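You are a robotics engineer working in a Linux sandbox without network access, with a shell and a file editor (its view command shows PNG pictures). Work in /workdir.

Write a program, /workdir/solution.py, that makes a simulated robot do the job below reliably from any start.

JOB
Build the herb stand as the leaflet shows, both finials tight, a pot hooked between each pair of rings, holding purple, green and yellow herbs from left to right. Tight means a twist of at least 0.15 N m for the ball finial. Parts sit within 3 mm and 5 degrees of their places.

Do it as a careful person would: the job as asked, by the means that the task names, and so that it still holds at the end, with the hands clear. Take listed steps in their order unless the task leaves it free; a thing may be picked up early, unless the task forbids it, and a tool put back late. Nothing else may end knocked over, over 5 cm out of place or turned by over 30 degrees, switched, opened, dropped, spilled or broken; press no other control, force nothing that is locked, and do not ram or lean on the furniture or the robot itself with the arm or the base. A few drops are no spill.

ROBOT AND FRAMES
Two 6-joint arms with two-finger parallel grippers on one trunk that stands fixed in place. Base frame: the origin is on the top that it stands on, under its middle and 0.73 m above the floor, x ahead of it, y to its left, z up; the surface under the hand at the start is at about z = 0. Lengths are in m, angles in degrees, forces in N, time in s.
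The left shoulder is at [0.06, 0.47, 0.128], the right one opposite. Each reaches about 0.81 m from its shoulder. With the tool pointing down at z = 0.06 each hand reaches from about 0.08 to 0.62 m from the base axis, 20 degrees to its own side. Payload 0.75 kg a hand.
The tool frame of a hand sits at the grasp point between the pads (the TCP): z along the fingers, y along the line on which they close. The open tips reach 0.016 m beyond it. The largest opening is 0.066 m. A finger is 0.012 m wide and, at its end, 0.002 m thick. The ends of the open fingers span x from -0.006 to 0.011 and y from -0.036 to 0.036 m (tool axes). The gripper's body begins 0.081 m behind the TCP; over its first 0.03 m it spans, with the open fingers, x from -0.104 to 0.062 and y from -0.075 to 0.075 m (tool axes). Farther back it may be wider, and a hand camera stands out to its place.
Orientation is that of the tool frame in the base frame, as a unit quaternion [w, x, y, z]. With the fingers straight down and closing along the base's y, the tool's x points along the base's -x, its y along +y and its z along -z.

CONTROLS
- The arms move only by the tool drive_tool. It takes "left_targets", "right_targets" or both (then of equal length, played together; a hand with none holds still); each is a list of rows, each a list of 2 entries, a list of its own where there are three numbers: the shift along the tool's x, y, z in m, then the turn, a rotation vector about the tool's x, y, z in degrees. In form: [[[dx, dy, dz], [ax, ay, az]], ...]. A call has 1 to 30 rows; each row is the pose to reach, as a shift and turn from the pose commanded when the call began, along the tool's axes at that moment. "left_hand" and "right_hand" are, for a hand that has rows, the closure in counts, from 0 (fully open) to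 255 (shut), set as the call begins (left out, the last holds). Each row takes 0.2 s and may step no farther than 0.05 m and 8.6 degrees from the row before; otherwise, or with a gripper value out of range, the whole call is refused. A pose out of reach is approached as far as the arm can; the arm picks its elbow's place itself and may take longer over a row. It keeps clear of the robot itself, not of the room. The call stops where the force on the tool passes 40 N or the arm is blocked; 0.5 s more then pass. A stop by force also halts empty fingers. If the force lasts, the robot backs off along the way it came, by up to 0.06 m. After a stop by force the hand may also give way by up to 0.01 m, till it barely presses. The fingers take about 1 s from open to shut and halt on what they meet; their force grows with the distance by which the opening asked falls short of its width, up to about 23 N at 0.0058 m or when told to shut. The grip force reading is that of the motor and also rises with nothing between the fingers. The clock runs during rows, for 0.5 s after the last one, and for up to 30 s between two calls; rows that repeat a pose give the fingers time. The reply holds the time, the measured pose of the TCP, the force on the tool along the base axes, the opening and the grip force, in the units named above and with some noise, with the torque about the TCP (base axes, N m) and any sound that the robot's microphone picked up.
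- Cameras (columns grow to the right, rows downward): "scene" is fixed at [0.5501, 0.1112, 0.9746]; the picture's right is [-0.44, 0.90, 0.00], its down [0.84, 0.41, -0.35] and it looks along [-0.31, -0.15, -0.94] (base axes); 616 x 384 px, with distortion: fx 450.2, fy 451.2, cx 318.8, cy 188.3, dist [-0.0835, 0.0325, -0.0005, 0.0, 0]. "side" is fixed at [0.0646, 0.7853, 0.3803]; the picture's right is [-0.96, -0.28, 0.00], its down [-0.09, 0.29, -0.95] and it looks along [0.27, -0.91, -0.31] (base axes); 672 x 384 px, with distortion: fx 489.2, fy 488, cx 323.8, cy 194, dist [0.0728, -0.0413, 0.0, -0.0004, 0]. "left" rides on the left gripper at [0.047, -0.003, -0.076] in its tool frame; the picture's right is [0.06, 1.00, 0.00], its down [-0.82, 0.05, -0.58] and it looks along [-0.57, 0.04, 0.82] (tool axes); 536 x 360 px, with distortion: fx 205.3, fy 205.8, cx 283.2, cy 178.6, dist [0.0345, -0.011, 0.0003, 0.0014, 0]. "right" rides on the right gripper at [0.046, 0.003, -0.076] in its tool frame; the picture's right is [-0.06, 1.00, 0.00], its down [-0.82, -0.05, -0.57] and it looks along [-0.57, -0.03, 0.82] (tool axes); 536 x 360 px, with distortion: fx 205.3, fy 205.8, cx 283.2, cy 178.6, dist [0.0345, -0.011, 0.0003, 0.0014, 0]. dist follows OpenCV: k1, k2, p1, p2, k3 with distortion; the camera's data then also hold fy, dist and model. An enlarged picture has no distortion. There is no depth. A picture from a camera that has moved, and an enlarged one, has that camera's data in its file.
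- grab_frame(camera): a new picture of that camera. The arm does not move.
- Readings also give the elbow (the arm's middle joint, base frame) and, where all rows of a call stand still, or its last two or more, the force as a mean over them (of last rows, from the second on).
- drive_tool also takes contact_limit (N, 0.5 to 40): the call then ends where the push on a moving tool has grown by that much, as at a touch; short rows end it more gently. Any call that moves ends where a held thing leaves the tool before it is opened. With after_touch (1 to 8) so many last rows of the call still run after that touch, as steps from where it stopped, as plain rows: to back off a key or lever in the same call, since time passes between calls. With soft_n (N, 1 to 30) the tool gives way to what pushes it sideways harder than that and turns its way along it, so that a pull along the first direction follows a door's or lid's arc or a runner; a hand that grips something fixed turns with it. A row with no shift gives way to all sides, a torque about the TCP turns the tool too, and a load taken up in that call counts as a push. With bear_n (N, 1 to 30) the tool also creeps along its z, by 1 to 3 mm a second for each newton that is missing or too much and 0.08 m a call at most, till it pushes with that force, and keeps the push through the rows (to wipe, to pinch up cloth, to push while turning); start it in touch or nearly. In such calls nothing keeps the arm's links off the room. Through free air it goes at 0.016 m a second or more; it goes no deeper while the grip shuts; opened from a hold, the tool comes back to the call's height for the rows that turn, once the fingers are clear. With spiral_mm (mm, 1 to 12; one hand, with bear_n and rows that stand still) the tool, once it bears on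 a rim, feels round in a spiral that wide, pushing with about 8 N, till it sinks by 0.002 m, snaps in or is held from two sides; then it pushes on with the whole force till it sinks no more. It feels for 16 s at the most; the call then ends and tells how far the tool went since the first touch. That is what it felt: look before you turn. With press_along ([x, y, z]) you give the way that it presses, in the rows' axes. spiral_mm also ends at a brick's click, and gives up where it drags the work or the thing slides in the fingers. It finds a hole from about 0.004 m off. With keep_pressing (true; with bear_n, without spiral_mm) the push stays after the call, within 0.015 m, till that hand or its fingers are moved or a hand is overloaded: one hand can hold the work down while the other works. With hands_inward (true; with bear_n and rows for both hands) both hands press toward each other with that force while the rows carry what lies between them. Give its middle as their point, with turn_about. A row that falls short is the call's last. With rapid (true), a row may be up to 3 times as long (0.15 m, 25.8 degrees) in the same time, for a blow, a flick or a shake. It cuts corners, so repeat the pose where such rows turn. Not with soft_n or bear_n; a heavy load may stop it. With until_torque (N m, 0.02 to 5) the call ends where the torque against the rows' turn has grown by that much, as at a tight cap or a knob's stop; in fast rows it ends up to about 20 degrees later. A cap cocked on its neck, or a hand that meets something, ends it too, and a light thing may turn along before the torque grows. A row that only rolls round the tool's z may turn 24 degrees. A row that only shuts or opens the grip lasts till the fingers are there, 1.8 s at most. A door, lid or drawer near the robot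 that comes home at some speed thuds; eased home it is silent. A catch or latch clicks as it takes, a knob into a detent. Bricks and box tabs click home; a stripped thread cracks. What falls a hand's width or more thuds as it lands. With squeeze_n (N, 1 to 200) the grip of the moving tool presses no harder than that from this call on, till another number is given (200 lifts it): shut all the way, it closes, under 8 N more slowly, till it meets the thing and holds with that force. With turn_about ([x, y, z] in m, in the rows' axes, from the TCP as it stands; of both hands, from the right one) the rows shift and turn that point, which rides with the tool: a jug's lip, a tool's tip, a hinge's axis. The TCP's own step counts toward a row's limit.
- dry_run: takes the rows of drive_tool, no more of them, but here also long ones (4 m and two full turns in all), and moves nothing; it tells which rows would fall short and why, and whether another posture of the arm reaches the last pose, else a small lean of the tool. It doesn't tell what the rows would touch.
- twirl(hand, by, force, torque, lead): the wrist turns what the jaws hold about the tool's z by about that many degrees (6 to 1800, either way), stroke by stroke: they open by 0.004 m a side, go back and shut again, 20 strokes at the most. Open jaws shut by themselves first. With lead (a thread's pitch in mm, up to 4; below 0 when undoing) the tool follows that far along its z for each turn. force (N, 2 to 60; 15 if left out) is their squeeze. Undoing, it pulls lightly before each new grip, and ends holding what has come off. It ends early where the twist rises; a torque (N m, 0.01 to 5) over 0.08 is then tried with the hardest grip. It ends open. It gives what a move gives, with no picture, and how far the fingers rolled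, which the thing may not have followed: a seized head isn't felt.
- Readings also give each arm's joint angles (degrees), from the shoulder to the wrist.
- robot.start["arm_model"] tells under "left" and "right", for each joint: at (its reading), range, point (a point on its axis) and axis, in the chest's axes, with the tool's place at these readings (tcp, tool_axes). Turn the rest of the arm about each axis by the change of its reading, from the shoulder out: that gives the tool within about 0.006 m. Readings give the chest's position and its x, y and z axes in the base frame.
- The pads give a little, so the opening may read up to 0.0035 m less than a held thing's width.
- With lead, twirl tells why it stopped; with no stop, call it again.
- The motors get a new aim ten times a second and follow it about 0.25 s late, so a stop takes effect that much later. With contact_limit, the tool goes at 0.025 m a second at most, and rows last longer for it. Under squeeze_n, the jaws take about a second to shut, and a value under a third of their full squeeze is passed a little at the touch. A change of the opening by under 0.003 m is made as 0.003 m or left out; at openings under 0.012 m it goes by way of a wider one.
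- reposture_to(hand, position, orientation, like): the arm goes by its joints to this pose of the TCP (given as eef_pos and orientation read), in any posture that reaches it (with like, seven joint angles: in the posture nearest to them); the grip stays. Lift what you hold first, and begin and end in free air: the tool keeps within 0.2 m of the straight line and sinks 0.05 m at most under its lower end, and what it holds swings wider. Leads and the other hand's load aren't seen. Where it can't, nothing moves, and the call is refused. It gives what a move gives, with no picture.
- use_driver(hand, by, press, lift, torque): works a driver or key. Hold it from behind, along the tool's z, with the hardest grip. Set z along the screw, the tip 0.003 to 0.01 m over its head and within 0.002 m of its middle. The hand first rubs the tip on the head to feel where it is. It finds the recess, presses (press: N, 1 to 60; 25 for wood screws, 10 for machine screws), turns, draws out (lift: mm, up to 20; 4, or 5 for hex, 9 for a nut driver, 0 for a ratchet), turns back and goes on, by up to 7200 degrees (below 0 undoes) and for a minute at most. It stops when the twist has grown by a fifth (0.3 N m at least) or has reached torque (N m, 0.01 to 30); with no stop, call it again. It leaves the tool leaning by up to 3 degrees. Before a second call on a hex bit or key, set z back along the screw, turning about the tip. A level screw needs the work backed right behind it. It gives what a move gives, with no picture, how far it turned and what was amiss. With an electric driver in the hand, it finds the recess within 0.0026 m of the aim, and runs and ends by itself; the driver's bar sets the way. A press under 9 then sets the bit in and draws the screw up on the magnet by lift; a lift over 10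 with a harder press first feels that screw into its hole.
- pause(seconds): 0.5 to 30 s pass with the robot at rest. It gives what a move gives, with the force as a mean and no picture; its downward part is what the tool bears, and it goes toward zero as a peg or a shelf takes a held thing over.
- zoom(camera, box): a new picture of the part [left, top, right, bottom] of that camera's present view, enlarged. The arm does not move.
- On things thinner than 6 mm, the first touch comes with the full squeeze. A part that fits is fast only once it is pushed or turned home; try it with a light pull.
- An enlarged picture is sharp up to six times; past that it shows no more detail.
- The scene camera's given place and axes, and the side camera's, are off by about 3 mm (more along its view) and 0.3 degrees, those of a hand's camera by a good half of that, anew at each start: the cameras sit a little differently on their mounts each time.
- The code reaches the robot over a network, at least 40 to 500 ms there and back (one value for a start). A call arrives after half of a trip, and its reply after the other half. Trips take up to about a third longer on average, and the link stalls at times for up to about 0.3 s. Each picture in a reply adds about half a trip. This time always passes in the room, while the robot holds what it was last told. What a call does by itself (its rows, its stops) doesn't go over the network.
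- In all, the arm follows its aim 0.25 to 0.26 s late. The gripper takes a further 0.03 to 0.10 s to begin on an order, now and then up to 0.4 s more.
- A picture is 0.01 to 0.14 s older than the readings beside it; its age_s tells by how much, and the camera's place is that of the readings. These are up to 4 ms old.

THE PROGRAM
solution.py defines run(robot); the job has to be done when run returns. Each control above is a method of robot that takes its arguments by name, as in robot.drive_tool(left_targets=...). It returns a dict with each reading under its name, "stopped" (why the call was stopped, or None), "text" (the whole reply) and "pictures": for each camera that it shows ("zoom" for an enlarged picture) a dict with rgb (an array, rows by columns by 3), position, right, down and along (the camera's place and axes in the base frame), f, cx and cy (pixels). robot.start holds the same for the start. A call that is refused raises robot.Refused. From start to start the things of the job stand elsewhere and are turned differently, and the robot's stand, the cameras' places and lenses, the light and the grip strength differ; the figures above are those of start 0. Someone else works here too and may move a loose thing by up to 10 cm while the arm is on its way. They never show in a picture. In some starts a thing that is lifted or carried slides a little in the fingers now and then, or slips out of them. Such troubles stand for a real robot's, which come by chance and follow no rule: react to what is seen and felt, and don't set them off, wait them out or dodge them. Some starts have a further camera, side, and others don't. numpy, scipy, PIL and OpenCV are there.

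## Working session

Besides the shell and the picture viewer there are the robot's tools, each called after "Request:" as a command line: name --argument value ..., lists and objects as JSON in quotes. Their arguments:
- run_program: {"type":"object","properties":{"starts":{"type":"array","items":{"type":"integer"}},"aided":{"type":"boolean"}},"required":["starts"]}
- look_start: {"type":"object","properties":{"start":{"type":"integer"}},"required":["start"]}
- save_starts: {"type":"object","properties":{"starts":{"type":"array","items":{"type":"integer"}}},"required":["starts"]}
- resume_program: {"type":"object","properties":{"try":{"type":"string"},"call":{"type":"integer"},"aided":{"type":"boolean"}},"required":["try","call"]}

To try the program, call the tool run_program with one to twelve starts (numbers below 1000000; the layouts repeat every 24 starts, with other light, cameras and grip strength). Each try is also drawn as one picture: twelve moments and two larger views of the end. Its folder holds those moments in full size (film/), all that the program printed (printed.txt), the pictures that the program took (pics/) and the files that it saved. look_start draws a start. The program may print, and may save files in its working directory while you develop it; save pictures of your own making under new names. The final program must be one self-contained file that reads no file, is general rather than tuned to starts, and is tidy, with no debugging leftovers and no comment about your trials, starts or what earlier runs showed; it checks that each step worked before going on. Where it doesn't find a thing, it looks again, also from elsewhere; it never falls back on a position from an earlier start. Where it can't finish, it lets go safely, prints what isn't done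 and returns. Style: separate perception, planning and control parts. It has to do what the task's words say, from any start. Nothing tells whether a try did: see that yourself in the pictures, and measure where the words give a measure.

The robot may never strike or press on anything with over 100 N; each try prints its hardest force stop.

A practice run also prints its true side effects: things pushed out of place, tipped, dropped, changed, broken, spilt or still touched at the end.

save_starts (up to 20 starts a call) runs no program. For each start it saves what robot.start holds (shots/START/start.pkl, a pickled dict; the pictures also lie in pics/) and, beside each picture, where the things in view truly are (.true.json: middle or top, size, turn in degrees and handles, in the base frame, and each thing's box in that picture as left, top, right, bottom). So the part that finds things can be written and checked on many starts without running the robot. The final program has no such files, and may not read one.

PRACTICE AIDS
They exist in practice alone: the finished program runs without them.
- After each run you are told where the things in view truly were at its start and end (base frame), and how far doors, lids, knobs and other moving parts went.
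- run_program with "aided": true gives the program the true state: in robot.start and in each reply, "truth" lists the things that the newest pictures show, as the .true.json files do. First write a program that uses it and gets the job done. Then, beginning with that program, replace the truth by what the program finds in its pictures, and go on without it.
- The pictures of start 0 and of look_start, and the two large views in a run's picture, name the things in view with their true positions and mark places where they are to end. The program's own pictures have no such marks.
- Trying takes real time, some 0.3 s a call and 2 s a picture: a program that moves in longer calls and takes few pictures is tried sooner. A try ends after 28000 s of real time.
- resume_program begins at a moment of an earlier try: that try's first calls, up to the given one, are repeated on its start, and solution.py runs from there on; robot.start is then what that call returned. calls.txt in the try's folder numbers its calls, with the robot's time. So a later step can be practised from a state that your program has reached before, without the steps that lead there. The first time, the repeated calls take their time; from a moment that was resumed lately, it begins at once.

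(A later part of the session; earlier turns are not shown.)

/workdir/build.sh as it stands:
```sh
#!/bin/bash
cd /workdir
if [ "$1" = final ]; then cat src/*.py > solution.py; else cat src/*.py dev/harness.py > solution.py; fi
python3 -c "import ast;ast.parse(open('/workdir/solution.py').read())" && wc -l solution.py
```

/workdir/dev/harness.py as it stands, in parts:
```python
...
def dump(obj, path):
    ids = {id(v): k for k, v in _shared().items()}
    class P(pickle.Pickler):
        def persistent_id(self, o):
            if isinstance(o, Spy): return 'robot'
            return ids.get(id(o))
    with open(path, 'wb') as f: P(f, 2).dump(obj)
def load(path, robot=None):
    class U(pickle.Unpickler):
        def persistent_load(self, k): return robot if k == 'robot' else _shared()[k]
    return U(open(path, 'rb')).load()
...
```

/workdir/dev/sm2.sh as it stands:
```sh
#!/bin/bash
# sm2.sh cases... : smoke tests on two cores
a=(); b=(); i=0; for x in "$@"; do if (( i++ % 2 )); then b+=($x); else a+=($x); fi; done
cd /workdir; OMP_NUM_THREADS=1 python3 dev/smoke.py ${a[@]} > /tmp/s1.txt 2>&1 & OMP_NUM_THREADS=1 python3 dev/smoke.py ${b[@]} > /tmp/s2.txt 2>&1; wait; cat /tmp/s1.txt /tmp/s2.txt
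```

```bash
cd /workdir && cat src/h_ctrl.py src/c_kin.py; cat dev/script.py
```

```text
# ======================================================================================
# Control: driving an arm
# ======================================================================================

FULL_SQUEEZE = 200


class Trouble(Exception):
    """A step did not go as planned; it may be tried anew."""


class NoWay(Trouble):
    """An arm can't get to a pose, or was stopped on its way."""


class Unseen(Trouble):
    """A held part can't be made out in the pictures."""


class Missing(Trouble):
    """A part was searched for from everywhere, in vain."""


class Lost(Trouble):
    """A part is not where it was thought to be."""

    def __init__(self, part, how):
        super().__init__(f"the {part.name} {how}")
        self.part = part


class Arm:
    """Drives one arm to true poses.

    Each joint trails its aim by a sag, and by its friction times a drag that goes from -1 to 1
    with the way the joint last moved. Both are followed from the readings while the arm is free.
    """

    FRICTION = np.array([0.12, 0.65, 0.35, 0.15, 0.25, 0.25])
    MOST_LAG = 5.0

    def __init__(self, robot, world, planner, name):
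        self.robot, self.world, self.planner, self.name = robot, world, planner, name
        self.limb = world.limbs[name]
        self.command, self.wanted, self.free = self.limb.read, self.limb.q, True
        self.sag, self.drag = np.zeros(6), np.zeros(6)
        self.reply = robot.start

    @property
    def pose(self):
        return self.limb.hand.world

    @property
    def aim(self):
        return self.limb.kin.solve(self.command)

    @property
    def rolled(self):
        """The last joint's angle about the tool's z."""
        return self.limb.kin.sense * self.aim[5]

    @property
    def twist(self):
        """The torque that resists a roll about the tool's z."""
        return -float(np.dot(self.reply[f"{self.name}_torque"], self.pose[:3, 2]))

    def observe(self, dragged=False):
        """Splits how far the joints trail into sag and drag; the drag is known for the joints that just moved."""
        if np.abs(self.aim - self.limb.q).max() > self.MOST_LAG:
            self.take_over()
        lag = self.aim - self.limb.q
        self.drag = np.where(dragged, self.drag, np.clip((lag - self.sag) / self.FRICTION, -1, 1))
        self.sag, self.wanted = lag - self.FRICTION * self.drag, self.limb.q

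    def take_over(self):
        """Takes up the command anew after the robot has changed it by itself."""
        self.wanted, self.command = self.limb.q, self.limb.kin.forward(self.limb.q + self.sag + self.FRICTION * self.drag)
        if "is now the measured one" in self.reply["text"]:
            self.command = self.limb.read

    def send(self, twists, **options):
        """Sends twists from the commanded pose as the rows of one call; gives the reason if they were not all played."""
        rows = [[t[:3].tolist(), (t[3:] / DEG).tolist()] for t in twists]
        try:
            self.reply = self.robot.drive_tool(**{f"{self.name}_targets": rows}, **options)
        except self.robot.Refused as refusal:
            raise NoWay(f"a move of the {self.name} arm was refused: {refusal}") from refusal
        for hand, limb in self.world.limbs.items():
            limb.note(tool_pose(self.reply, hand), self.reply[f"{hand}_finger_gap"])
        self.command = nudge(self.command, twists[-1])
        reason = self.reply["stopped"] or ("out of reach" if "out of reach" in self.reply["text"] else None)
        if reason:
            self.free = False
            self.take_over()
        if self.limb.held is not None and self.limb.gap < self.limb.held.grasp.width * 0.4 - 0.0005:
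            raise Lost(self.limb.held, f"has left the {self.name} hand")
        return reason

    def play(self, aims, **options):
        """Sends aims for the joints."""
        poses = list(self.limb.kin.forward(np.array(aims)))
        if apart(self.command, poses[0])[0] > 0.045 or apart(self.command, poses[0])[1] > 8:
            poses[:1] = line(self.command, poses[0], 0.03)
        while poses:
            twists = [twist_to(self.command, p) for p in poses[:30]]
            twists = list(itertools.takewhile(lambda t: np.linalg.norm(t[3:]) < 150 * DEG, twists))
            poses = poses[len(twists):]
            if reason := self.send(twists, **options):
                raise NoWay(f"the {self.name} arm was stopped: {reason}")

    def run(self, path, free=True, **options):
        """Moves through joint readings; free tells that the hand touches nothing at the end."""
        if self.free:
            self.observe()
        aims, stroke = [], np.zeros(6)
        for q in path:
            step, self.wanted = q - self.wanted, q
            self.drag = np.clip(self.drag + step / 0.15, -1, 1)
            stroke = np.where(stroke * step < 0, step, stroke + step)
            aims.append(q + self.sag + self.FRICTION * self.drag)
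        self.free = False
        self.play(aims, **options)
        if free:
            self.free = True
            self.observe(np.abs(stroke) > 0.5)

    def paced(self, legs, speed=0.03):
        """Rows along legs of joint readings, which slow down at the end of each leg."""
        rows = []
        for leg in legs:
            tools = self.limb.kin.forward(leg)
            steps = [apart(a, b) for a, b in zip(tools, tools[1:])]
            marks = np.cumsum([0] + [max(distance / speed, angle / 6, 1e-6) for distance, angle in steps])
            if marks[-1] > 0.01:
                count = math.ceil(marks[-1])
                at = np.linspace(0, marks[-1], count + 1)[1:]
                at = np.r_[at[:-1], marks[-1] - np.array([0.4, 0]) * marks[-1] / count]
                rows += list(np.array([np.interp(at, marks, joint) for joint in leg.T]).T)
        return rows or [legs[-1][-1]]

    def closure(self, gap):
        return {} if gap is None else {f"{self.name}_hand": int(round(255 * (1 - min(gap / WIDEST, 1))))}

    def travel(self, goal, gap=None):
        """Goes to a pose by a way that is clear of all things."""
        way = self.planner.way_to(self.name, goal, max(gap or 0, self.limb.gap))
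        if way is None:
            raise NoWay(f"the {self.name} arm has no clear way")
        self.run(self.paced(way), **self.closure(gap))

    @property
    def meant(self):
        """The pose that the hand would have if nothing were in its way."""
        return self.pose if self.free else self.limb.true_pose(self.wanted)

    def slide(self, goal, speed=0.015, free=True, **options):
        """Goes straight to a pose."""
        q = self.limb.joints_for(np.concatenate([self.meant[None], line(self.meant, goal, 0.005)]))
        if self.limb.kin.slack(q[-1]) < min(-1, self.limb.kin.slack(q[0])):
            raise NoWay(f"the {self.name} arm can't reach that far")
        self.run(self.paced([q], speed), free, **options)

    def miss(self, goal, points):
        """How far points that ride with the tool are from where they would be at the goal: across, and in height."""
        off = apply(self.pose, points) - apply(goal, points)
        return np.linalg.norm(off[:, :2], axis=1).max(), np.abs(off[:, 2]).max()

    def settle(self, goal, points, tolerance, leeway=2.5 * MM):
        """Comes down on a pose again and again, so that friction always acts alike, till the points are in place."""
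        first = None
        for attempt in range(12):
            now, wanted = apply(self.pose, points), apply(goal, points)
            middle, gain = now.mean(0), 1.0 if attempt == 0 else 0.6
            shift = (wanted.mean(0) - middle) * [1, 1, self.miss(goal, points)[1] > leeway]
            spin = rotvec(goal[:3, :3] @ self.pose[:3, :3].T)
            spin[:2] *= np.linalg.norm(spin[:2]) > 0.6 * DEG
            command = pose(middle + gain * shift, Rotation.from_rotvec(gain * spin).as_matrix()) @ pose(-middle) @ self.command
            self.play(self.limb.kin.solve(np.array([shifted(command, Z * 0.007 * share) for share in (1, 1, 0.5, 0.2, 0)])))
            self.free, first = True, first if attempt else command
            across, height = self.miss(goal, points)
            if across < tolerance * (1 + 0.1 * attempt) and height < leeway:
                break
            if apart(first, command)[0] > 0.022:
                self.play(self.limb.kin.solve(np.array([shifted(first, Z * 0.007)] * 2)))
                raise NoWay(f"something holds the {self.name} hand back")

    def sink(self, depth, speed=0.003):
        """Moves the command straight down and leaves all else as it is, so that a settled hand stays true."""
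        if self.free:
            self.observe()
        self.wanted, self.free = self.limb.joints_for(shifted(self.meant, -Z * depth)), False
        shares = np.linspace(0, 1, math.ceil(abs(depth) / speed) + 1)[1:]
        self.play(self.limb.kin.solve(np.array([shifted(self.command, -Z * depth * share) for share in shares])))

    def roll(self, degrees, step=20, **options):
        """Turns the last joint alone, about the tool's z; tells whether something stopped it."""
        shares = np.linspace(0, 1, math.ceil(abs(degrees) / step + 0.001) + 1)[1:]
        reason = self.send(np.outer(shares, np.r_[0, 0, 0, Z * degrees * DEG]), **options)
        self.wanted = np.r_[self.wanted[:5], self.limb.q[5]]
        return bool(reason and self.reply["stopped"])

    def grip(self, gap, **options):
        """Opens or shuts the fingers where the hand is."""
        self.play([self.aim] * 5, **self.closure(gap), **options)
# ======================================================================================
# The model of the arms and of the workplace
# ======================================================================================

def about_z(a):
    c, s, o = np.cos(a), np.sin(a), np.zeros_like(a)
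    return np.stack([c, -s, o, s, c, o, o, o, o + 1], -1).reshape(np.shape(a) + (3, 3))


def about_y(a):
    c, s, o = np.cos(a), np.sin(a), np.zeros_like(a)
    return np.stack([c, o, s, o, o + 1, o, -s, o, c], -1).reshape(np.shape(a) + (3, 3))


class Kinematics:
    """One arm: waist, shoulder, elbow and a spherical wrist. Joint angles are in degrees."""

    USED = [0, 1, 3, 4, 5, 6]
    # The controller keeps these balls round the fingers (middle, radius) out of a drum round the arm's base (radius, height).
    BALLS = np.array([(0, s * 30, z, radius) for s in BOTH for z, radius in ((-11, 41), (-68, 64))]) * MM
    DRUM = np.array([93, 77]) * MM

    def __init__(self, model, chest):
        points = np.array(model["point"], float)
        upper = points[3] - points[1]
        self.shoulder = points[1] + np.array(chest, float)
        self.sense = float(np.sign(model["axis"][0][2]))
        self.upper = float(np.linalg.norm(upper))
        self.fore = float(np.linalg.norm(points[5] - points[3]))
        self.hand = float(np.linalg.norm(np.array(model["tcp"]) - points[5]))
        outward = about_z(self.sense * model["at"][0] * DEG) @ X
        self.crook = math.atan2(upper @ outward, upper[2]) - model["at"][1] * DEG
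        self.limits = np.array(model["range"], float)[self.USED]
        self.limits[2, 0] = self.crook / DEG + 10

    def links(self, q):
        """Elbow, wrist and tool pose for joint angles (one set or many)."""
        q = np.asarray(q, float) * DEG
        waist = about_z(self.sense * q[..., 0])
        elbow = self.shoulder + self.upper * (waist @ about_y(q[..., 1] + self.crook))[..., 2]
        forearm = waist @ about_y(q[..., 1] + q[..., 2])
        wrist = elbow + self.fore * forearm[..., 2]
        axes = forearm @ about_z(self.sense * q[..., 3]) @ about_y(q[..., 4]) @ about_z(self.sense * q[..., 5])
        tool = np.zeros(q.shape[:-1] + (4, 4))
        tool[..., :3, :3], tool[..., :3, 3], tool[..., 3, 3] = axes, wrist + self.hand * axes[..., 2], 1
        return elbow, wrist, tool

    def forward(self, q):
        return self.links(q)[2]

    def solve(self, tool):
        """Joint angles for tool poses, elbow up and wrist not flipped; see slack for whether they hold."""
        axes = tool[..., :3, :3]
        to = tool[..., :3, 3] - self.hand * axes[..., 2] - self.shoulder
        azimuth = np.arctan2(to[..., 1], to[..., 0])
        span = np.linalg.norm(to, axis=-1)
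        bend = np.arccos(np.clip((span ** 2 - self.upper ** 2 - self.fore ** 2) / (2 * self.upper * self.fore), -1, 1))
        lean = np.arccos(to[..., 2] / span) - np.arctan2(self.fore * np.sin(bend), self.upper + self.fore * np.cos(bend))
        w = np.swapaxes(about_z(azimuth) @ about_y(lean + bend), -1, -2) @ axes
        roll, pitch = np.arctan2(w[..., 1, 2], w[..., 0, 2]), np.arccos(np.clip(w[..., 2, 2], -1, 1))
        spin = np.arctan2(w[..., 2, 1], -w[..., 2, 0])
        return np.stack([self.sense * azimuth, lean - self.crook, bend + self.crook,
                         self.sense * roll, pitch, self.sense * spin], -1) / DEG

    def slack(self, q):
        """Degrees left to the nearest joint limit, to the straight wrist, or to the arm's own base; below zero if past it."""
        tool = self.forward(q)
        balls = self.BALLS[:, :3] @ np.swapaxes(tool[..., :3, :3], -1, -2) + tool[..., None, :3, 3]
        beyond = np.stack([np.linalg.norm((balls - self.shoulder)[..., :2], axis=-1), balls[..., 2]], -1) - self.DRUM
        to_base = (np.linalg.norm(np.maximum(beyond, 0), axis=-1) - self.BALLS[:, 3]).min(-1)
        to_limit = np.minimum(q - self.limits[:, 0], self.limits[:, 1] - q).min(-1)
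        return np.minimum.reduce([to_limit, q[..., 4] - 15, 110 - np.abs(q[..., 3]), to_base / (2 * MM)])
def compare(job, spy):
    w = job.world
    truth = spy.start.get('truth')
    if not truth: return
    T = {t['name']: t for t in truth}; f = np.array(T['herb stand foot']['centre']) * [1, 1, 0]; off = w.board.world[:3, 3] - f
    print('anchor off', off * 1000, heading(w.board.world[:3, 0]), 'leaflet', None if w.leaflet is None else (w.leaflet.world[:2, 3] - off[:2] - T['leaflet']['centre'][:2]) * 1000)
    for p in w.parts:
        t = min(truth, key=lambda t: np.linalg.norm(p.middle - off - t['centre']))
        print('  ', p.name, '~', t['name'], np.round((p.middle - off - t['centre']) * 1000, 1), 'yaw', round(wrap(heading(p.world[:3, 0]) - t['yaw'] - 90)) if p.kind in (POTS, SQUARE_RAILS, ROUND_RAILS) else '', 'tilt', round(angle_between(p.world[:3, 2], Z)), t['tilt'], {k: round(v, 2) for k, v in (getattr(p, 'bloom', None) or {}).items()} or '')
def script(job, spy, first):
    last = CONF.get('last', 99)
    try:
        if first == 0:
            checkpoint(job, 0); job.scout.survey()
            with contextlib.suppress(Exception): compare(job, spy)
        for k, seat in enumerate(job.leaflet_steps(), 1):
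            if k < first: seat.part = job.seats[k - 1].part; continue
            job.seats = job.seats[:k - 1]
            checkpoint(job, k)
            if k > last: return
            print(f'=== step {k} {seat.name} at call {spy.n} t {spy.t}')
            job.seats.append(seat); job.fill(seat)
        checkpoint(job, k + 1)
    except Trouble as t:
        print('STOPPED', t)
    job.stand_back(); print('UNDONE', job.undone())
```

```bash
cd /workdir && (dev/sm2.sh 0 1 2 3 4 5 > /tmp/sm.txt 2>&1 &) ; grep -n "reconsider" -B1 -A1 src_c8/j_job.py; for r in runs/02[79]_start*; do echo -n "${r:5} "; grep -a -A3 "ROUTE round rail at" $r/dev.txt | grep -a "look" | head -1 | sed 's/.*| //' ; done
```

```text
20-        if kind is POTS and self.eyes.agreement < 0.85:
21:            self.eyes.reconsider(arm.name, part)
22-        moved, turned = apart(planned, part.world)
027_start24 round rail 0.93/312 d1.3/0.7 E(-0.0 0.0 -0.3 t11/11)
027_start25 round rail 0.92/314 d1.7/9.2 E(-0.5 -0.2 -1.4 t21/11)
027_start27 round rail 0.94/349 d2.6/3.1 E(-0.0 0.2 -0.8 t8/11)
027_start28 round rail 0.95/364 d1.4/2.7 E(-0.0 0.2 -0.7 t12/11)
027_start29 round rail 0.95/312 d2.3/0.8 E(0.0 -0.3 -1.1 t10/11)
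027_start30 round rail 0.94/299 d2.2/1.4 E(-0.2 1.4 0.2 t12/11)
027_start31 round rail 0.91/326 d1.9/2.6 E(0.0 -0.8 -1.6 t11/11)
027_start32 round rail 0.93/377 d3.1/0.7 E(-0.3 -0.1 -1.8 t12/11)
027_start33 round rail 0.98/308 d2.0/0.6 E(-0.5 1.3 -1.2 t11/11)
027_start34 round rail 0.92/318 d1.3/0.7 E(-0.2 0.0 -0.2 t11/11)
027_start35 round rail 0.94/323 d1.4/6.6 E(-0.6 -0.5 -1.7 t19/11)
029_start25 round rail 0.92/308 d2.5/1.3 E(-0.6 0.7 -1.4 t13/11)
029_start27 round rail 0.94/349 d3.1/1.6 E(0.0 0.7 -0.9 t13/11)
029_start30 round rail 0.92/315 d2.5/0.8 E(-0.4 -0.2 -0.1 t10/11)
029_start32 round rail 0.96/296 d1.7/5.3 E(-0.0 0.8 -0.9 t3/11)
029_start33 round rail 0.97/318 d2.2/0.5 E(-0.5 1.4 -1.1 t12/11)
029_start48 029_start50 029_start52 round rail 0.98/311 d2.0/2.5 E(0.1 0.0 -1.1 t10/11)
029_start53 round rail 0.95/313 d2.2/0.2 E(-0.0 -0.3 -0.8 t12/11)
029_start55 round rail 0.92/312 d2.0/1.1 E(-0.1 0.0 -0.4 t10/11)
029_start58 029_start59 
```

```bash
cd /workdir && sleep 200; cat /tmp/sm.txt; sed -n 150,200p dev/harness.py
```

```text
--- 0 None cpu 48 t 783
--- 2 None cpu 47 t 772
--- 4 None cpu 49 t 782
--- 1 None cpu 30 t 735
--- 3 None cpu 55 t 788
--- 5 None cpu 29 t 722
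                DROPS.remove(d); _play(self, aims[:max(1, int(d[2] * len(aims)))])
                print(f'INJECT DROP [{SPY[0].n}] {held.name} at {np.round(held.middle * 1000)}')
                for gap, n in ((held.grasp.width + .024, 4), (0, 6)): self.robot.drive_tool(**{f'{self.name}_targets': [[[0, 0, 0], [0, 0, 0]]] * n}, **self.closure(gap))
                return _play(self, [self.aim])
        PLAYS[0] += 1
    return _play(self, aims, **options)
Arm.play = _play2
exec(open('/workdir/dev/' + CONF.get('script', 'script.py')).read())
def run(robot):
    real_out = sys.stdout; sys.stdout = open('dev.txt', 'w', buffering=1)
    spy = Spy(robot); SPY[0] = spy; t0 = time.time(); job = None; first = 0
    try:
        if robot.start.get('t', 0) > 0.5 or not robot.start.get('arm_model') or CONF.get('force_resume'):
            job, first, spy.n = load(CONF['resume'], spy); print('resumed', CONF['resume'])
        else:
            job = Job(spy)
        script(job, spy, first)
    except Exception:
        traceback.print_exc(file=sys.stdout)
    finally:
        pickle.dump(spy.log, open('log.pkl', 'wb'))
        print(f'calls {spy.n} t {spy.t} real {time.time() - t0:.0f}', {k: round(v) for k, v in spy.real.items()})
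        sys.stdout.close(); sys.stdout = real_out
def checkpoint(job, k):
    if OUT[0] == '.': dump((job, k, SPY[0].n), f'ck{k:02d}_{SPY[0].n}.pkl')
```

```bash
cd /workdir && python3 - <<'E'
import json
c=json.load(open('dev/conf.json')); c['cap']=4800; json.dump(c,open('dev/conf.json','w')); print(c)
E
./build.sh; rm -rf src_c9; cp -r src src_c9; df -h /workdir | tail -1
```

```text
{'drops': {'48': [['post', 0, 1.0], ['pot', 1, 0.5], ['herb', 1, 0.5]], '50': [['name plate', 1, 0.5], ['finial', 1, 0.6], ['herb', 0, 1.0, 1]], '52': [['square rail', 1, 0.5], ['pot', 0, 1.0, 1]], '53': [['round rail', 1, 0.6], ['post', 1, 0.6, 1]], '55': [['pot', 1, 0.8, 1], ['herb', 1, 0.85, 1], ['finial', 0, 1.0]], '58': [['post', 1, 0.3], ['name plate', 0, 1.0], ['round rail', 0, 1.0]], '59': [['square rail', 1, 0.9], ['pot', 1, 0.3, 2], ['herb', 1, 0.3, 2]]}, 'cap': 4800}
2723 solution.py
/dev/vda        252G   27G   55G  33% /
```

Request:
run_program --starts '[48,50,53,55,58,59,73,75,76,78,80,81]' --aided true

```text
start 48: the program ran to its end; ended at 2378 s after 579 calls; force stops 0; side effects: none; picture: runs/030_start48/film.png
truly, at the start (base frame, m): name plate middle [0.425, 0.017, 0.026], turned -90.0 degrees; square post middle [0.39, -0.208, 0.086], turned -90.0 degrees; square rail middle [0.214, 0.017, 0.026], turned -90.0 degrees; hanging pot middle [0.37, 0.321, 0.049], turned -69.0 degrees; round rail middle [0.156, 0.017, 0.024], turned -90.0 degrees; purple lavender bunch middle [0.142, -0.242, 0.06], turned 77.0 degrees; yellow camomile bunch middle [0.403, -0.287, 0.06], turned -136.0 degrees; hanging pot middle [0.261, 0.337, 0.049], turned -90.0 degrees; green basil bunch middle [0.229, -0.338, 0.06], turned -76.0 degrees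; square post middle [0.39, 0.242, 0.086], turned -90.0 degrees; hanging pot middle [0.216, 0.242, 0.049], turned -90.0 degrees; ball finial middle [0.316, 0.256, 0.021], turned 81.0 degrees; ball finial middle [0.31, -0.208, 0.027], turned -90.0 degrees; herb stand foot middle [0.31, 0.017, 0.032], turned -90.0 degrees; white work board middle [0.29, 0.017, 0.017], turned -90.0 degrees; leaflet middle [0.59, -0.018, 0.133], turned -90.0 degrees
truly, at the end (base frame, m): name plate middle [0.425, 0.017, 0.026], turned -90.0 degrees; square post middle [0.335, 0.162, 0.106], turned 0.0 degrees; square rail middle [0.214, 0.017, 0.026], turned -90.0 degrees; hanging pot middle [0.37, 0.321, 0.049], turned -69.0 degrees; round rail middle [0.156, 0.017, 0.024], turned -90.0 degrees; purple lavender bunch middle [0.142, -0.242, 0.06], turned 77.0 degrees; yellow camomile bunch middle [0.403, -0.287, 0.06], turned -136.0 degrees; hanging pot middle [0.261, 0.337, 0.049], turned -90.0 degrees; green basil bunch middle [0.229, -0.338, 0.06], turned -76.0 degrees; square post middle [0.381, 0.243, 0.086], turned -90.0 degrees; hanging pot middle [0.216, 0.242, 0.049], turned -90.0 degrees; ball finial middle [0.316, 0.256, 0.021], turned 81.0 degrees; ball finial middle [0.31, -0.208, 0.027], turned -90.0 degrees; herb stand foot middle [0.31, 0.017, 0.032], turned -90.0 degrees; white work board middle [0.29, 0.017, 0.017], turned -90.0 degrees; leaflet middle [0.59, -0.018, 0.133], turned -90.0 degrees

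start 50: the program ran to its end; ended at 333 s after 410 calls; force stops 0; side effects: none; picture: runs/030_start50/film.png
truly, at the start (base frame, m): name plate middle [0.475, -0.033, 0.026], turned -90.0 degrees; square post middle [0.44, -0.258, 0.086], turned -90.0 degrees; square rail middle [0.264, -0.033, 0.026], turned -90.0 degrees; hanging pot middle [0.432, 0.299, 0.049], turned -104.0 degrees; round rail middle [0.206, -0.033, 0.024], turned -90.0 degrees; purple lavender bunch middle [0.452, -0.339, 0.06], turned 145.0 degrees; yellow camomile bunch middle [0.26, -0.272, 0.06], turned 80.0 degrees; hanging pot middle [0.319, 0.29, 0.049], turned -132.0 degrees; green basil bunch middle [0.227, -0.385, 0.06], turned -140.0 degrees; square post middle [0.44, 0.192, 0.086], turned -90.0 degrees; hanging pot middle [0.266, 0.192, 0.049], turned -90.0 degrees; ball finial middle [0.38, 0.203, 0.021], turned 5.0 degrees; ball finial middle [0.36, -0.258, 0.027], turned -90.0 degrees; herb stand foot middle [0.36, -0.033, 0.032], turned -90.0 degrees; white work board middle [0.34, -0.033, 0.017], turned -90.0 degrees; leaflet middle [0.631, 0.008, 0.133], turned -92.0 degrees
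truly, at the end (base frame, m): name plate middle [0.406, -0.032, 0.046], turned -90.0 degrees; square post middle [0.385, -0.178, 0.106], turned -90.0 degrees; square rail middle [0.264, -0.033, 0.026], turned -90.0 degrees; hanging pot middle [0.432, 0.299, 0.049], turned -104.0 degrees; round rail middle [0.206, -0.033, 0.024], turned -90.0 degrees; purple lavender bunch middle [0.452, -0.339, 0.06], turned 145.0 degrees; yellow camomile bunch middle [0.26, -0.272, 0.06], turned 80.0 degrees; hanging pot middle [0.319, 0.29, 0.049], turned -132.0 degrees; green basil bunch middle [0.227, -0.385, 0.06], turned -140.0 degrees; square post middle [0.385, 0.112, 0.106], turned -180.0 degrees; hanging pot middle [0.266, 0.192, 0.049], turned -90.0 degrees; ball finial middle [0.38, 0.203, 0.021], turned 5.0 degrees; ball finial middle [0.36, -0.258, 0.027], turned -90.0 degrees

start 53: the program ran to its end; ended at 2614 s after 865 calls; force stops 0; side effects: none; picture: runs/030_start53/film.png
truly, at the start (base frame, m): name plate middle [0.425, 0.017, 0.026], turned -90.0 degrees; square post middle [0.39, -0.208, 0.086], turned -90.0 degrees; square rail middle [0.214, 0.017, 0.026], turned -90.0 degrees; hanging pot middle [0.376, 0.337, 0.049], turned -90.0 degrees; round rail middle [0.156, 0.017, 0.024], turned -90.0 degrees; purple lavender bunch middle [0.305, -0.322, 0.06], turned -172.0 degrees; yellow camomile bunch middle [0.421, -0.314, 0.06], turned -49.0 degrees; hanging pot middle [0.261, 0.337, 0.049], turned -90.0 degrees; green basil bunch middle [0.168, -0.338, 0.06], turned -108.0 degrees; square post middle [0.39, 0.242, 0.086], turned -90.0 degrees; hanging pot middle [0.216, 0.242, 0.049], turned -90.0 degrees; ball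 finial middle [0.31, 0.242, 0.027], turned -90.0 degrees; ball finial middle [0.31, -0.208, 0.027], turned -90.0 degrees; herb stand foot middle [0.31, 0.017, 0.032], turned -90.0 degrees; white work board middle [0.29, 0.017, 0.017], turned -90.0 degrees; leaflet middle [0.571, 0.032, 0.133], turned -88.0 degrees
truly, at the end (base frame, m): name plate middle [0.27, 0.018, 0.046], turned -90.0 degrees; square post middle [0.335, -0.128, 0.106], turned -90.0 degrees; square rail middle [0.336, 0.016, 0.105], turned -90.0 degrees; hanging pot middle [0.376, 0.337, 0.049], turned -90.0 degrees; round rail middle [0.238, 0.005, 0.016], turned -90.0 degrees; purple lavender bunch middle [0.305, -0.322, 0.06], turned -172.0 degrees; yellow camomile bunch middle [0.421, -0.314, 0.06], turned -49.0 degrees; hanging pot middle [0.261, 0.337, 0.049], turned -90.0 degrees; green basil bunch middle [0.168, -0.338, 0.06], turned -108.0 degrees; square post middle [0.335, 0.162, 0.106], turned -180.0 degrees; hanging pot middle [0.216, 0.242, 0.049], turned -90.0 degrees; ball finial middle [0.31, 0.242, 0.027], turned -90.0 degrees; ball finial middle [0.209, -0.231, 0.027], turned -30.0 degrees; herb stand foot middle [0.31, 0.017, 0.032], turned -90.0 degrees; white work board middle [0.29, 0.017, 0.017], turned -90.0 degrees; leaflet middle [0.571, 0.032, 0.133], turned -88.0 degrees

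start 55: the program ran to its end; ended at 1557 s after 963 calls; force stops 0; side effects: none; picture: runs/030_start55/film.png
truly, at the start (base frame, m): name plate middle [0.425, 0.017, 0.026], turned -90.0 degrees; square post middle [0.39, -0.208, 0.086], turned -90.0 degrees; square rail middle [0.214, 0.017, 0.026], turned -90.0 degrees; hanging pot middle [0.374, 0.318, 0.049], turned 25.0 degrees; round rail middle [0.156, 0.017, 0.024], turned -90.0 degrees; purple lavender bunch middle [0.438, -0.283, 0.06], turned 9.0 degrees; yellow camomile bunch middle [0.206, -0.287, 0.06], turned -158.0 degrees; hanging pot middle [0.261, 0.337, 0.049], turned -90.0 degrees; green basil bunch middle [0.035, -0.272, 0.022], turned -85.0 degrees; square post middle [0.39, 0.242, 0.086], turned -90.0 degrees; hanging pot middle [0.216, 0.242, 0.049], turned -90.0 degrees; ball finial middle [0.31, 0.242, 0.027], turned -90.0 degrees; ball finial middle [0.31, -0.208, 0.027], turned -90.0 degrees; herb stand foot middle [0.31, 0.017, 0.032], turned -90.0 degrees; white work board middle [0.29, 0.017, 0.017], turned -90.0 degrees; leaflet middle [0.563, -0.018, 0.133], turned -91.0 degrees
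truly, at the end (base frame, m): name plate middle [0.269, 0.017, 0.046], turned -90.0 degrees; square post middle [0.335, -0.128, 0.106], turned -3.0 degrees; square rail middle [0.335, 0.017, 0.105], turned -90.0 degrees; hanging pot middle [0.193, 0.045, 0.033], turned 26.0 degrees; round rail middle [0.335, 0.017, 0.166], turned -90.0 degrees; purple lavender bunch middle [0.438, -0.283, 0.06], turned 9.0 degrees; yellow camomile bunch middle [0.206, -0.287, 0.06], turned -158.0 degrees; hanging pot middle [0.308, 0.018, 0.134], turned -90.0 degrees; green basil bunch middle [0.035, -0.272, 0.022], turned -85.0 degrees; square post middle [0.335, 0.162, 0.106], turned 177.0 degrees; hanging pot middle [0.308, 0.104, 0.133], turned -90.0 degrees; ball finial middle [0.335, 0.162, 0.192], turned -39.0 degrees; ball finial middle [0.335, -0.128, 0.192], turned -93.0 degrees

start 58: the program ran to its end; ended at 1583 s after 1037 calls; force stops 0; side effects: none; picture: runs/030_start58/film.png
truly, at the start (base frame, m): name plate middle [0.425, 0.017, 0.026], turned -90.0 degrees; square post middle [0.39, -0.208, 0.086], turned -90.0 degrees; square rail middle [0.214, 0.017, 0.026], turned -90.0 degrees; hanging pot middle [0.376, 0.337, 0.049], turned -90.0 degrees; round rail middle [0.156, 0.017, 0.024], turned -90.0 degrees; purple lavender bunch middle [0.184, -0.231, 0.06], turned -101.0 degrees; yellow camomile bunch middle [0.166, -0.315, 0.06], turned 138.0 degrees; hanging pot middle [0.277, 0.348, 0.049], turned -178.0 degrees; green basil bunch middle [0.44, -0.294, 0.06], turned -128.0 degrees; square post middle [0.39, 0.242, 0.086], turned -90.0 degrees; hanging pot middle [0.216, 0.242, 0.049], turned -90.0 degrees; ball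 finial middle [0.31, 0.242, 0.027], turned -90.0 degrees; ball finial middle [0.31, -0.208, 0.027], turned -90.0 degrees; herb stand foot middle [0.31, 0.017, 0.032], turned -90.0 degrees; white work board middle [0.29, 0.017, 0.017], turned -90.0 degrees; leaflet middle [0.565, -0.03, 0.133], turned -90.0 degrees
truly, at the end (base frame, m): name plate middle [0.27, 0.017, 0.046], turned -90.0 degrees; square post middle [0.334, -0.128, 0.106], turned -3.0 degrees; square rail middle [0.335, 0.018, 0.105], turned -90.0 degrees; hanging pot middle [0.308, 0.017, 0.133], turned -90.0 degrees; round rail middle [0.334, 0.018, 0.166], turned -90.0 degrees; purple lavender bunch middle [0.297, 0.105, 0.147], turned -40.0 degrees; yellow camomile bunch middle [0.298, -0.069, 0.148], turned -161.0 degrees; hanging pot middle [0.308, -0.069, 0.133], turned -90.0 degrees; green basil bunch middle [0.295, 0.016, 0.147], turned -128.0 degrees; square post middle [0.334, 0.162, 0.106], turned -93.0 degrees; hanging pot middle [0.308, 0.106, 0.133], turned -90.0 degrees; ball finial middle [0.334, 0.162, 0.192], turned -122.0 degrees; ball finial middle [0.333, -0.128, 0.192], turned -92.0 degrees

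start 59: the program ran to its end; ended at 2395 s after 1356 calls; force stops 2, the hardest at 52 N; side effects: none; picture: runs/030_start59/film.png
truly, at the start (base frame, m): name plate middle [0.375, 0.017, 0.026], turned -90.0 degrees; square post middle [0.34, -0.208, 0.086], turned -90.0 degrees; square rail middle [0.164, 0.017, 0.026], turned -90.0 degrees; hanging pot middle [0.326, 0.337, 0.049], turned -90.0 degrees; round rail middle [0.106, 0.017, 0.024], turned -90.0 degrees; purple lavender bunch middle [0.254, -0.43, 0.022], turned -159.0 degrees; yellow camomile bunch middle [0.282, -0.284, 0.06], turned 50.0 degrees; hanging pot middle [0.211, 0.337, 0.049], turned -90.0 degrees; green basil bunch middle [0.116, -0.26, 0.06], turned 71.0 degrees; square post middle [0.34, 0.242, 0.086], turned -90.0 degrees; hanging pot middle [0.166, 0.242, 0.049], turned -90.0 degrees; ball finial middle [0.273, 0.25, 0.022], turned 113.0 degrees; ball finial middle [0.26, -0.208, 0.027], turned -90.0 degrees; herb stand foot middle [0.26, 0.017, 0.032], turned -90.0 degrees; leaflet middle [0.538, 0.074, 0.133], turned -90.0 degrees; white work board middle [0.24, 0.017, 0.017], turned -90.0 degrees
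truly, at the end (base frame, m): name plate middle [0.213, 0.017, 0.046], turned 88.0 degrees; square post middle [0.273, -0.131, 0.106], turned -2.0 degrees; square rail middle [0.277, 0.013, 0.105], turned -92.0 degrees; hanging pot middle [0.326, 0.337, 0.049], turned -90.0 degrees; round rail middle [0.106, 0.017, 0.024], turned -90.0 degrees; purple lavender bunch middle [0.254, -0.43, 0.022], turned -159.0 degrees; yellow camomile bunch middle [0.282, -0.284, 0.06], turned 50.0 degrees; hanging pot middle [0.211, 0.337, 0.049], turned -90.0 degrees; green basil bunch middle [0.116, -0.26, 0.06], turned 71.0 degrees; square post middle [0.283, 0.159, 0.106], turned 178.0 degrees; hanging pot middle [0.166, 0.242, 0.049], turned -90.0 degrees; ball finial middle [0.275, 0.251, 0.021], turned 39.0 degrees; ball finial middle [0.26, -0.208, 0.027], turned -90.0 degrees

start 73: the program ran to its end; ended at 1474 s after 1006 calls; force stops 0; side effects: none; picture: runs/030_start73/film.png
truly, at the start (base frame, m): name plate middle [0.375, -0.033, 0.026], turned -90.0 degrees; square post middle [0.34, -0.258, 0.086], turned -90.0 degrees; square rail middle [0.154, -0.06, 0.026], turned 88.0 degrees; hanging pot middle [0.316, 0.281, 0.049], turned 31.0 degrees; round rail middle [0.106, -0.033, 0.024], turned -90.0 degrees; purple lavender bunch middle [0.194, -0.376, 0.06], turned -176.0 degrees; yellow camomile bunch middle [0.334, -0.382, 0.06], turned 61.0 degrees; hanging pot middle [0.211, 0.287, 0.049], turned -90.0 degrees; green basil bunch middle [0.097, -0.297, 0.06], turned -82.0 degrees; square post middle [0.34, 0.192, 0.086], turned -90.0 degrees; hanging pot middle [0.166, 0.192, 0.049], turned -90.0 degrees; ball finial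 middle [0.26, 0.192, 0.027], turned -90.0 degrees; ball finial middle [0.26, -0.258, 0.027], turned -90.0 degrees; leaflet middle [0.521, 0.057, 0.133], turned -89.0 degrees; herb stand foot middle [0.26, -0.033, 0.032], turned -90.0 degrees; white work board middle [0.24, -0.033, 0.017], turned -90.0 degrees
truly, at the end (base frame, m): name plate middle [0.22, -0.034, 0.046], turned -90.0 degrees; square post middle [0.285, -0.179, 0.106], turned -3.0 degrees; square rail middle [0.285, -0.034, 0.105], turned 90.0 degrees; hanging pot middle [0.258, -0.034, 0.133], turned -90.0 degrees; round rail middle [0.284, -0.034, 0.166], turned -90.0 degrees; purple lavender bunch middle [0.248, 0.055, 0.148], turned -41.0 degrees; yellow camomile bunch middle [0.248, -0.12, 0.148], turned 46.0 degrees; hanging pot middle [0.258, -0.122, 0.133], turned -90.0 degrees; green basil bunch middle [0.248, -0.034, 0.148], turned -37.0 degrees; square post middle [0.284, 0.111, 0.106], turned 178.0 degrees; hanging pot middle [0.258, 0.054, 0.133], turned -90.0 degrees; ball finial middle [0.283, 0.11, 0.192], turned -138.0 degrees; ball finial middle [0.284, -0.179, 0.192], turned -91.0 degrees

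start 75: the program ran to its end; ended at 1455 s after 1044 calls; force stops 0; side effects: none; picture: runs/030_start75/film.png
truly, at the start (base frame, m): name plate middle [0.425, -0.033, 0.026], turned -90.0 degrees; square post middle [0.39, -0.258, 0.086], turned -90.0 degrees; square rail middle [0.214, -0.033, 0.026], turned -90.0 degrees; hanging pot middle [0.376, 0.287, 0.049], turned -90.0 degrees; round rail middle [0.156, -0.033, 0.024], turned -90.0 degrees; purple lavender bunch middle [0.145, -0.354, 0.06], turned -89.0 degrees; yellow camomile bunch middle [0.43, -0.357, 0.06], turned -52.0 degrees; hanging pot middle [0.261, 0.287, 0.049], turned -90.0 degrees; green basil bunch middle [0.137, -0.281, 0.06], turned 159.0 degrees; square post middle [0.39, 0.192, 0.086], turned -90.0 degrees; hanging pot middle [0.216, 0.192, 0.049], turned -90.0 degrees; ball finial middle [0.31, 0.192, 0.027], turned -90.0 degrees; ball finial middle [0.298, -0.275, 0.021], turned -80.0 degrees; herb stand foot middle [0.31, -0.033, 0.032], turned -90.0 degrees; white work board middle [0.29, -0.033, 0.017], turned -90.0 degrees; leaflet middle [0.576, -0.045, 0.133], turned -93.0 degrees
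truly, at the end (base frame, m): name plate middle [0.27, -0.033, 0.046], turned -90.0 degrees; square post middle [0.334, -0.178, 0.106], turned -3.0 degrees; square rail middle [0.335, -0.033, 0.105], turned -90.0 degrees; hanging pot middle [0.308, -0.122, 0.133], turned -90.0 degrees; round rail middle [0.334, -0.034, 0.166], turned -90.0 degrees; purple lavender bunch middle [0.298, 0.052, 0.147], turned 31.0 degrees; yellow camomile bunch middle [0.298, -0.123, 0.147], turned -68.0 degrees; hanging pot middle [0.308, -0.034, 0.133], turned -90.0 degrees; green basil bunch middle [0.296, -0.035, 0.147], turned 85.0 degrees; square post middle [0.335, 0.112, 0.106], turned 177.0 degrees; hanging pot middle [0.308, 0.053, 0.133], turned -90.0 degrees; ball finial middle [0.334, 0.112, 0.192], turned -122.0 degrees; ball finial middle [0.334, -0.178, 0.192], turned 165.0 degrees

start 76: the program ran to its end; ended at 1338 s after 1017 calls; force stops 1, the hardest at 41 N; side effects: none; picture: runs/030_start76/film.png
truly, at the start (base frame, m): name plate middle [0.425, 0.017, 0.026], turned -90.0 degrees; square post middle [0.39, -0.208, 0.086], turned -90.0 degrees; square rail middle [0.214, 0.017, 0.026], turned -90.0 degrees; hanging pot middle [0.376, 0.337, 0.049], turned -90.0 degrees; round rail middle [0.156, 0.017, 0.024], turned -90.0 degrees; purple lavender bunch middle [0.237, -0.28, 0.06], turned 2.0 degrees; yellow camomile bunch middle [0.397, -0.303, 0.06], turned -90.0 degrees; hanging pot middle [0.248, 0.348, 0.049], turned -147.0 degrees; green basil bunch middle [0.329, -0.337, 0.06], turned 8.0 degrees; square post middle [0.39, 0.242, 0.086], turned -90.0 degrees; hanging pot middle [0.216, 0.242, 0.049], turned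 -90.0 degrees; ball finial middle [0.31, 0.242, 0.027], turned -90.0 degrees; ball finial middle [0.302, -0.207, 0.022], turned 151.0 degrees; herb stand foot middle [0.31, 0.017, 0.032], turned -90.0 degrees; white work board middle [0.29, 0.017, 0.017], turned -90.0 degrees; leaflet middle [0.572, -0.028, 0.133], turned -93.0 degrees
truly, at the end (base frame, m): name plate middle [0.27, 0.018, 0.046], turned -90.0 degrees; square post middle [0.334, -0.127, 0.106], turned -3.0 degrees; square rail middle [0.335, 0.018, 0.105], turned -90.0 degrees; hanging pot middle [0.308, 0.019, 0.133], turned -90.0 degrees; round rail middle [0.334, 0.018, 0.166], turned -90.0 degrees; purple lavender bunch middle [0.298, 0.106, 0.147], turned 47.0 degrees; yellow camomile bunch middle [0.295, -0.07, 0.147], turned -120.0 degrees; hanging pot middle [0.308, -0.071, 0.133], turned -90.0 degrees; green basil bunch middle [0.296, 0.019, 0.147], turned 8.0 degrees; square post middle [0.335, 0.162, 0.106], turned -93.0 degrees; hanging pot middle [0.308, 0.106, 0.133], turned -90.0 degrees; ball finial middle [0.334, 0.162, 0.192], turned -126.0 degrees; ball finial middle [0.334, -0.127, 0.192], turned 122.0 degrees

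start 78: the program ran to its end; ended at 1530 s after 1091 calls; force stops 0; side effects: none; picture: runs/030_start78/film.png
truly, at the start (base frame, m): name plate middle [0.375, -0.033, 0.026], turned -90.0 degrees; square post middle [0.34, -0.258, 0.086], turned -90.0 degrees; square rail middle [0.164, -0.033, 0.026], turned -90.0 degrees; hanging pot middle [0.326, 0.287, 0.049], turned -90.0 degrees; round rail middle [0.106, -0.033, 0.024], turned -90.0 degrees; purple lavender bunch middle [0.493, -0.341, 0.022], turned 82.0 degrees; yellow camomile bunch middle [0.22, -0.488, 0.022], turned -179.0 degrees; hanging pot middle [0.211, 0.287, 0.049], turned -90.0 degrees; green basil bunch middle [0.203, -0.268, 0.06], turned 120.0 degrees; square post middle [0.34, 0.192, 0.086], turned -90.0 degrees; hanging pot middle [0.166, 0.192, 0.049], turned -90.0 degrees; ball finial middle [0.26, 0.192, 0.027], turned -90.0 degrees; ball finial middle [0.26, -0.258, 0.027], turned -90.0 degrees; leaflet middle [0.524, 0.02, 0.133], turned -93.0 degrees; herb stand foot middle [0.26, -0.033, 0.032], turned -90.0 degrees; white work board middle [0.24, -0.033, 0.017], turned -90.0 degrees
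truly, at the end (base frame, m): name plate middle [0.22, -0.033, 0.046], turned -90.0 degrees; square post middle [0.285, -0.178, 0.106], turned -3.0 degrees; square rail middle [0.285, -0.033, 0.105], turned -90.0 degrees; hanging pot middle [0.258, -0.119, 0.134], turned -90.0 degrees; round rail middle [0.285, -0.033, 0.166], turned -90.0 degrees; purple lavender bunch middle [0.249, 0.056, 0.148], turned 60.0 degrees; yellow camomile bunch middle [0.247, -0.12, 0.148], turned -58.0 degrees; hanging pot middle [0.258, -0.033, 0.134], turned -90.0 degrees; green basil bunch middle [0.248, -0.032, 0.148], turned 29.0 degrees; square post middle [0.285, 0.112, 0.106], turned -93.0 degrees; hanging pot middle [0.258, 0.056, 0.134], turned -90.0 degrees; ball finial middle [0.285, 0.112, 0.192], turned -138.0 degrees; ball finial middle [0.284, -0.178, 0.192], turned 88.0 degrees

start 80: the program ran to its end; ended at 1607 s after 1186 calls; force stops 0; side effects: none; picture: runs/030_start80/film.png
truly, at the start (base frame, m): name plate middle [0.475, 0.017, 0.026], turned -90.0 degrees; square post middle [0.44, -0.208, 0.086], turned -90.0 degrees; square rail middle [0.264, 0.017, 0.026], turned -90.0 degrees; hanging pot middle [0.426, 0.337, 0.049], turned -90.0 degrees; round rail middle [0.206, 0.017, 0.024], turned -90.0 degrees; purple lavender bunch middle [0.474, -0.287, 0.06], turned 179.0 degrees; yellow camomile bunch middle [0.462, -0.425, 0.022], turned -175.0 degrees; hanging pot middle [0.298, 0.326, 0.049], turned 88.0 degrees; green basil bunch middle [0.28, -0.314, 0.06], turned -170.0 degrees; square post middle [0.44, 0.242, 0.086], turned -90.0 degrees; hanging pot middle [0.266, 0.242, 0.049], turned -90.0 degrees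; ball finial middle [0.36, 0.242, 0.027], turned -90.0 degrees; ball finial middle [0.36, -0.208, 0.027], turned -90.0 degrees; herb stand foot middle [0.36, 0.017, 0.032], turned -90.0 degrees; white work board middle [0.34, 0.017, 0.017], turned -90.0 degrees; leaflet middle [0.623, -0.066, 0.133], turned -93.0 degrees
truly, at the end (base frame, m): name plate middle [0.32, 0.018, 0.046], turned -90.0 degrees; square post middle [0.384, -0.128, 0.106], turned -3.0 degrees; square rail middle [0.385, 0.018, 0.105], turned -90.0 degrees; hanging pot middle [0.357, -0.069, 0.133], turned -90.0 degrees; round rail middle [0.385, 0.018, 0.166], turned 90.0 degrees; purple lavender bunch middle [0.349, 0.106, 0.148], turned 149.0 degrees; yellow camomile bunch middle [0.348, -0.069, 0.148], turned -75.0 degrees; hanging pot middle [0.358, 0.016, 0.133], turned -90.0 degrees; green basil bunch middle [0.349, 0.016, 0.148], turned 115.0 degrees; square post middle [0.385, 0.162, 0.106], turned -93.0 degrees; hanging pot middle [0.358, 0.104, 0.134], turned -90.0 degrees; ball finial middle [0.385, 0.162, 0.192], turned -123.0 degrees; ball finial middle [0.383, -0.128, 0.192], turned -95.0 degrees

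start 81: the program ran to its end; ended at 1486 s after 967 calls; force stops 0; side effects: none; picture: runs/030_start81/film.png
truly, at the start (base frame, m): name plate middle [0.375, 0.017, 0.026], turned -90.0 degrees; square post middle [0.34, -0.208, 0.086], turned -90.0 degrees; square rail middle [0.164, 0.017, 0.026], turned -90.0 degrees; hanging pot middle [0.304, 0.337, 0.049], turned -172.0 degrees; round rail middle [0.106, 0.017, 0.024], turned -90.0 degrees; purple lavender bunch middle [0.122, -0.34, 0.06], turned 59.0 degrees; yellow camomile bunch middle [0.268, -0.341, 0.06], turned -126.0 degrees; hanging pot middle [0.211, 0.337, 0.049], turned -90.0 degrees; green basil bunch middle [0.109, -0.245, 0.06], turned 45.0 degrees; square post middle [0.34, 0.242, 0.086], turned -90.0 degrees; hanging pot middle [0.166, 0.242, 0.049], turned -90.0 degrees; ball finial middle [0.26, 0.242, 0.027], turned -90.0 degrees; ball finial middle [0.253, -0.22, 0.021], turned 12.0 degrees; herb stand foot middle [0.26, 0.017, 0.032], turned -90.0 degrees; leaflet middle [0.512, 0.03, 0.133], turned -89.0 degrees; white work board middle [0.24, 0.017, 0.017], turned -90.0 degrees
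truly, at the end (base frame, m): name plate middle [0.22, 0.017, 0.046], turned -90.0 degrees; square post middle [0.284, -0.128, 0.106], turned -3.0 degrees; square rail middle [0.285, 0.017, 0.105], turned -90.0 degrees; hanging pot middle [0.258, 0.016, 0.133], turned -90.0 degrees; round rail middle [0.284, 0.017, 0.166], turned -90.0 degrees; purple lavender bunch middle [0.245, 0.105, 0.148], turned -151.0 degrees; yellow camomile bunch middle [0.246, -0.071, 0.147], turned -159.0 degrees; hanging pot middle [0.258, -0.07, 0.133], turned -90.0 degrees; green basil bunch middle [0.248, 0.016, 0.148], turned -135.0 degrees; square post middle [0.285, 0.162, 0.106], turned 177.0 degrees; hanging pot middle [0.258, 0.105, 0.133], turned -90.0 degrees; ball finial middle [0.284, 0.162, 0.192], turned -124.0 degrees; ball finial middle [0.284, -0.128, 0.192], turned -120.0 degrees
```

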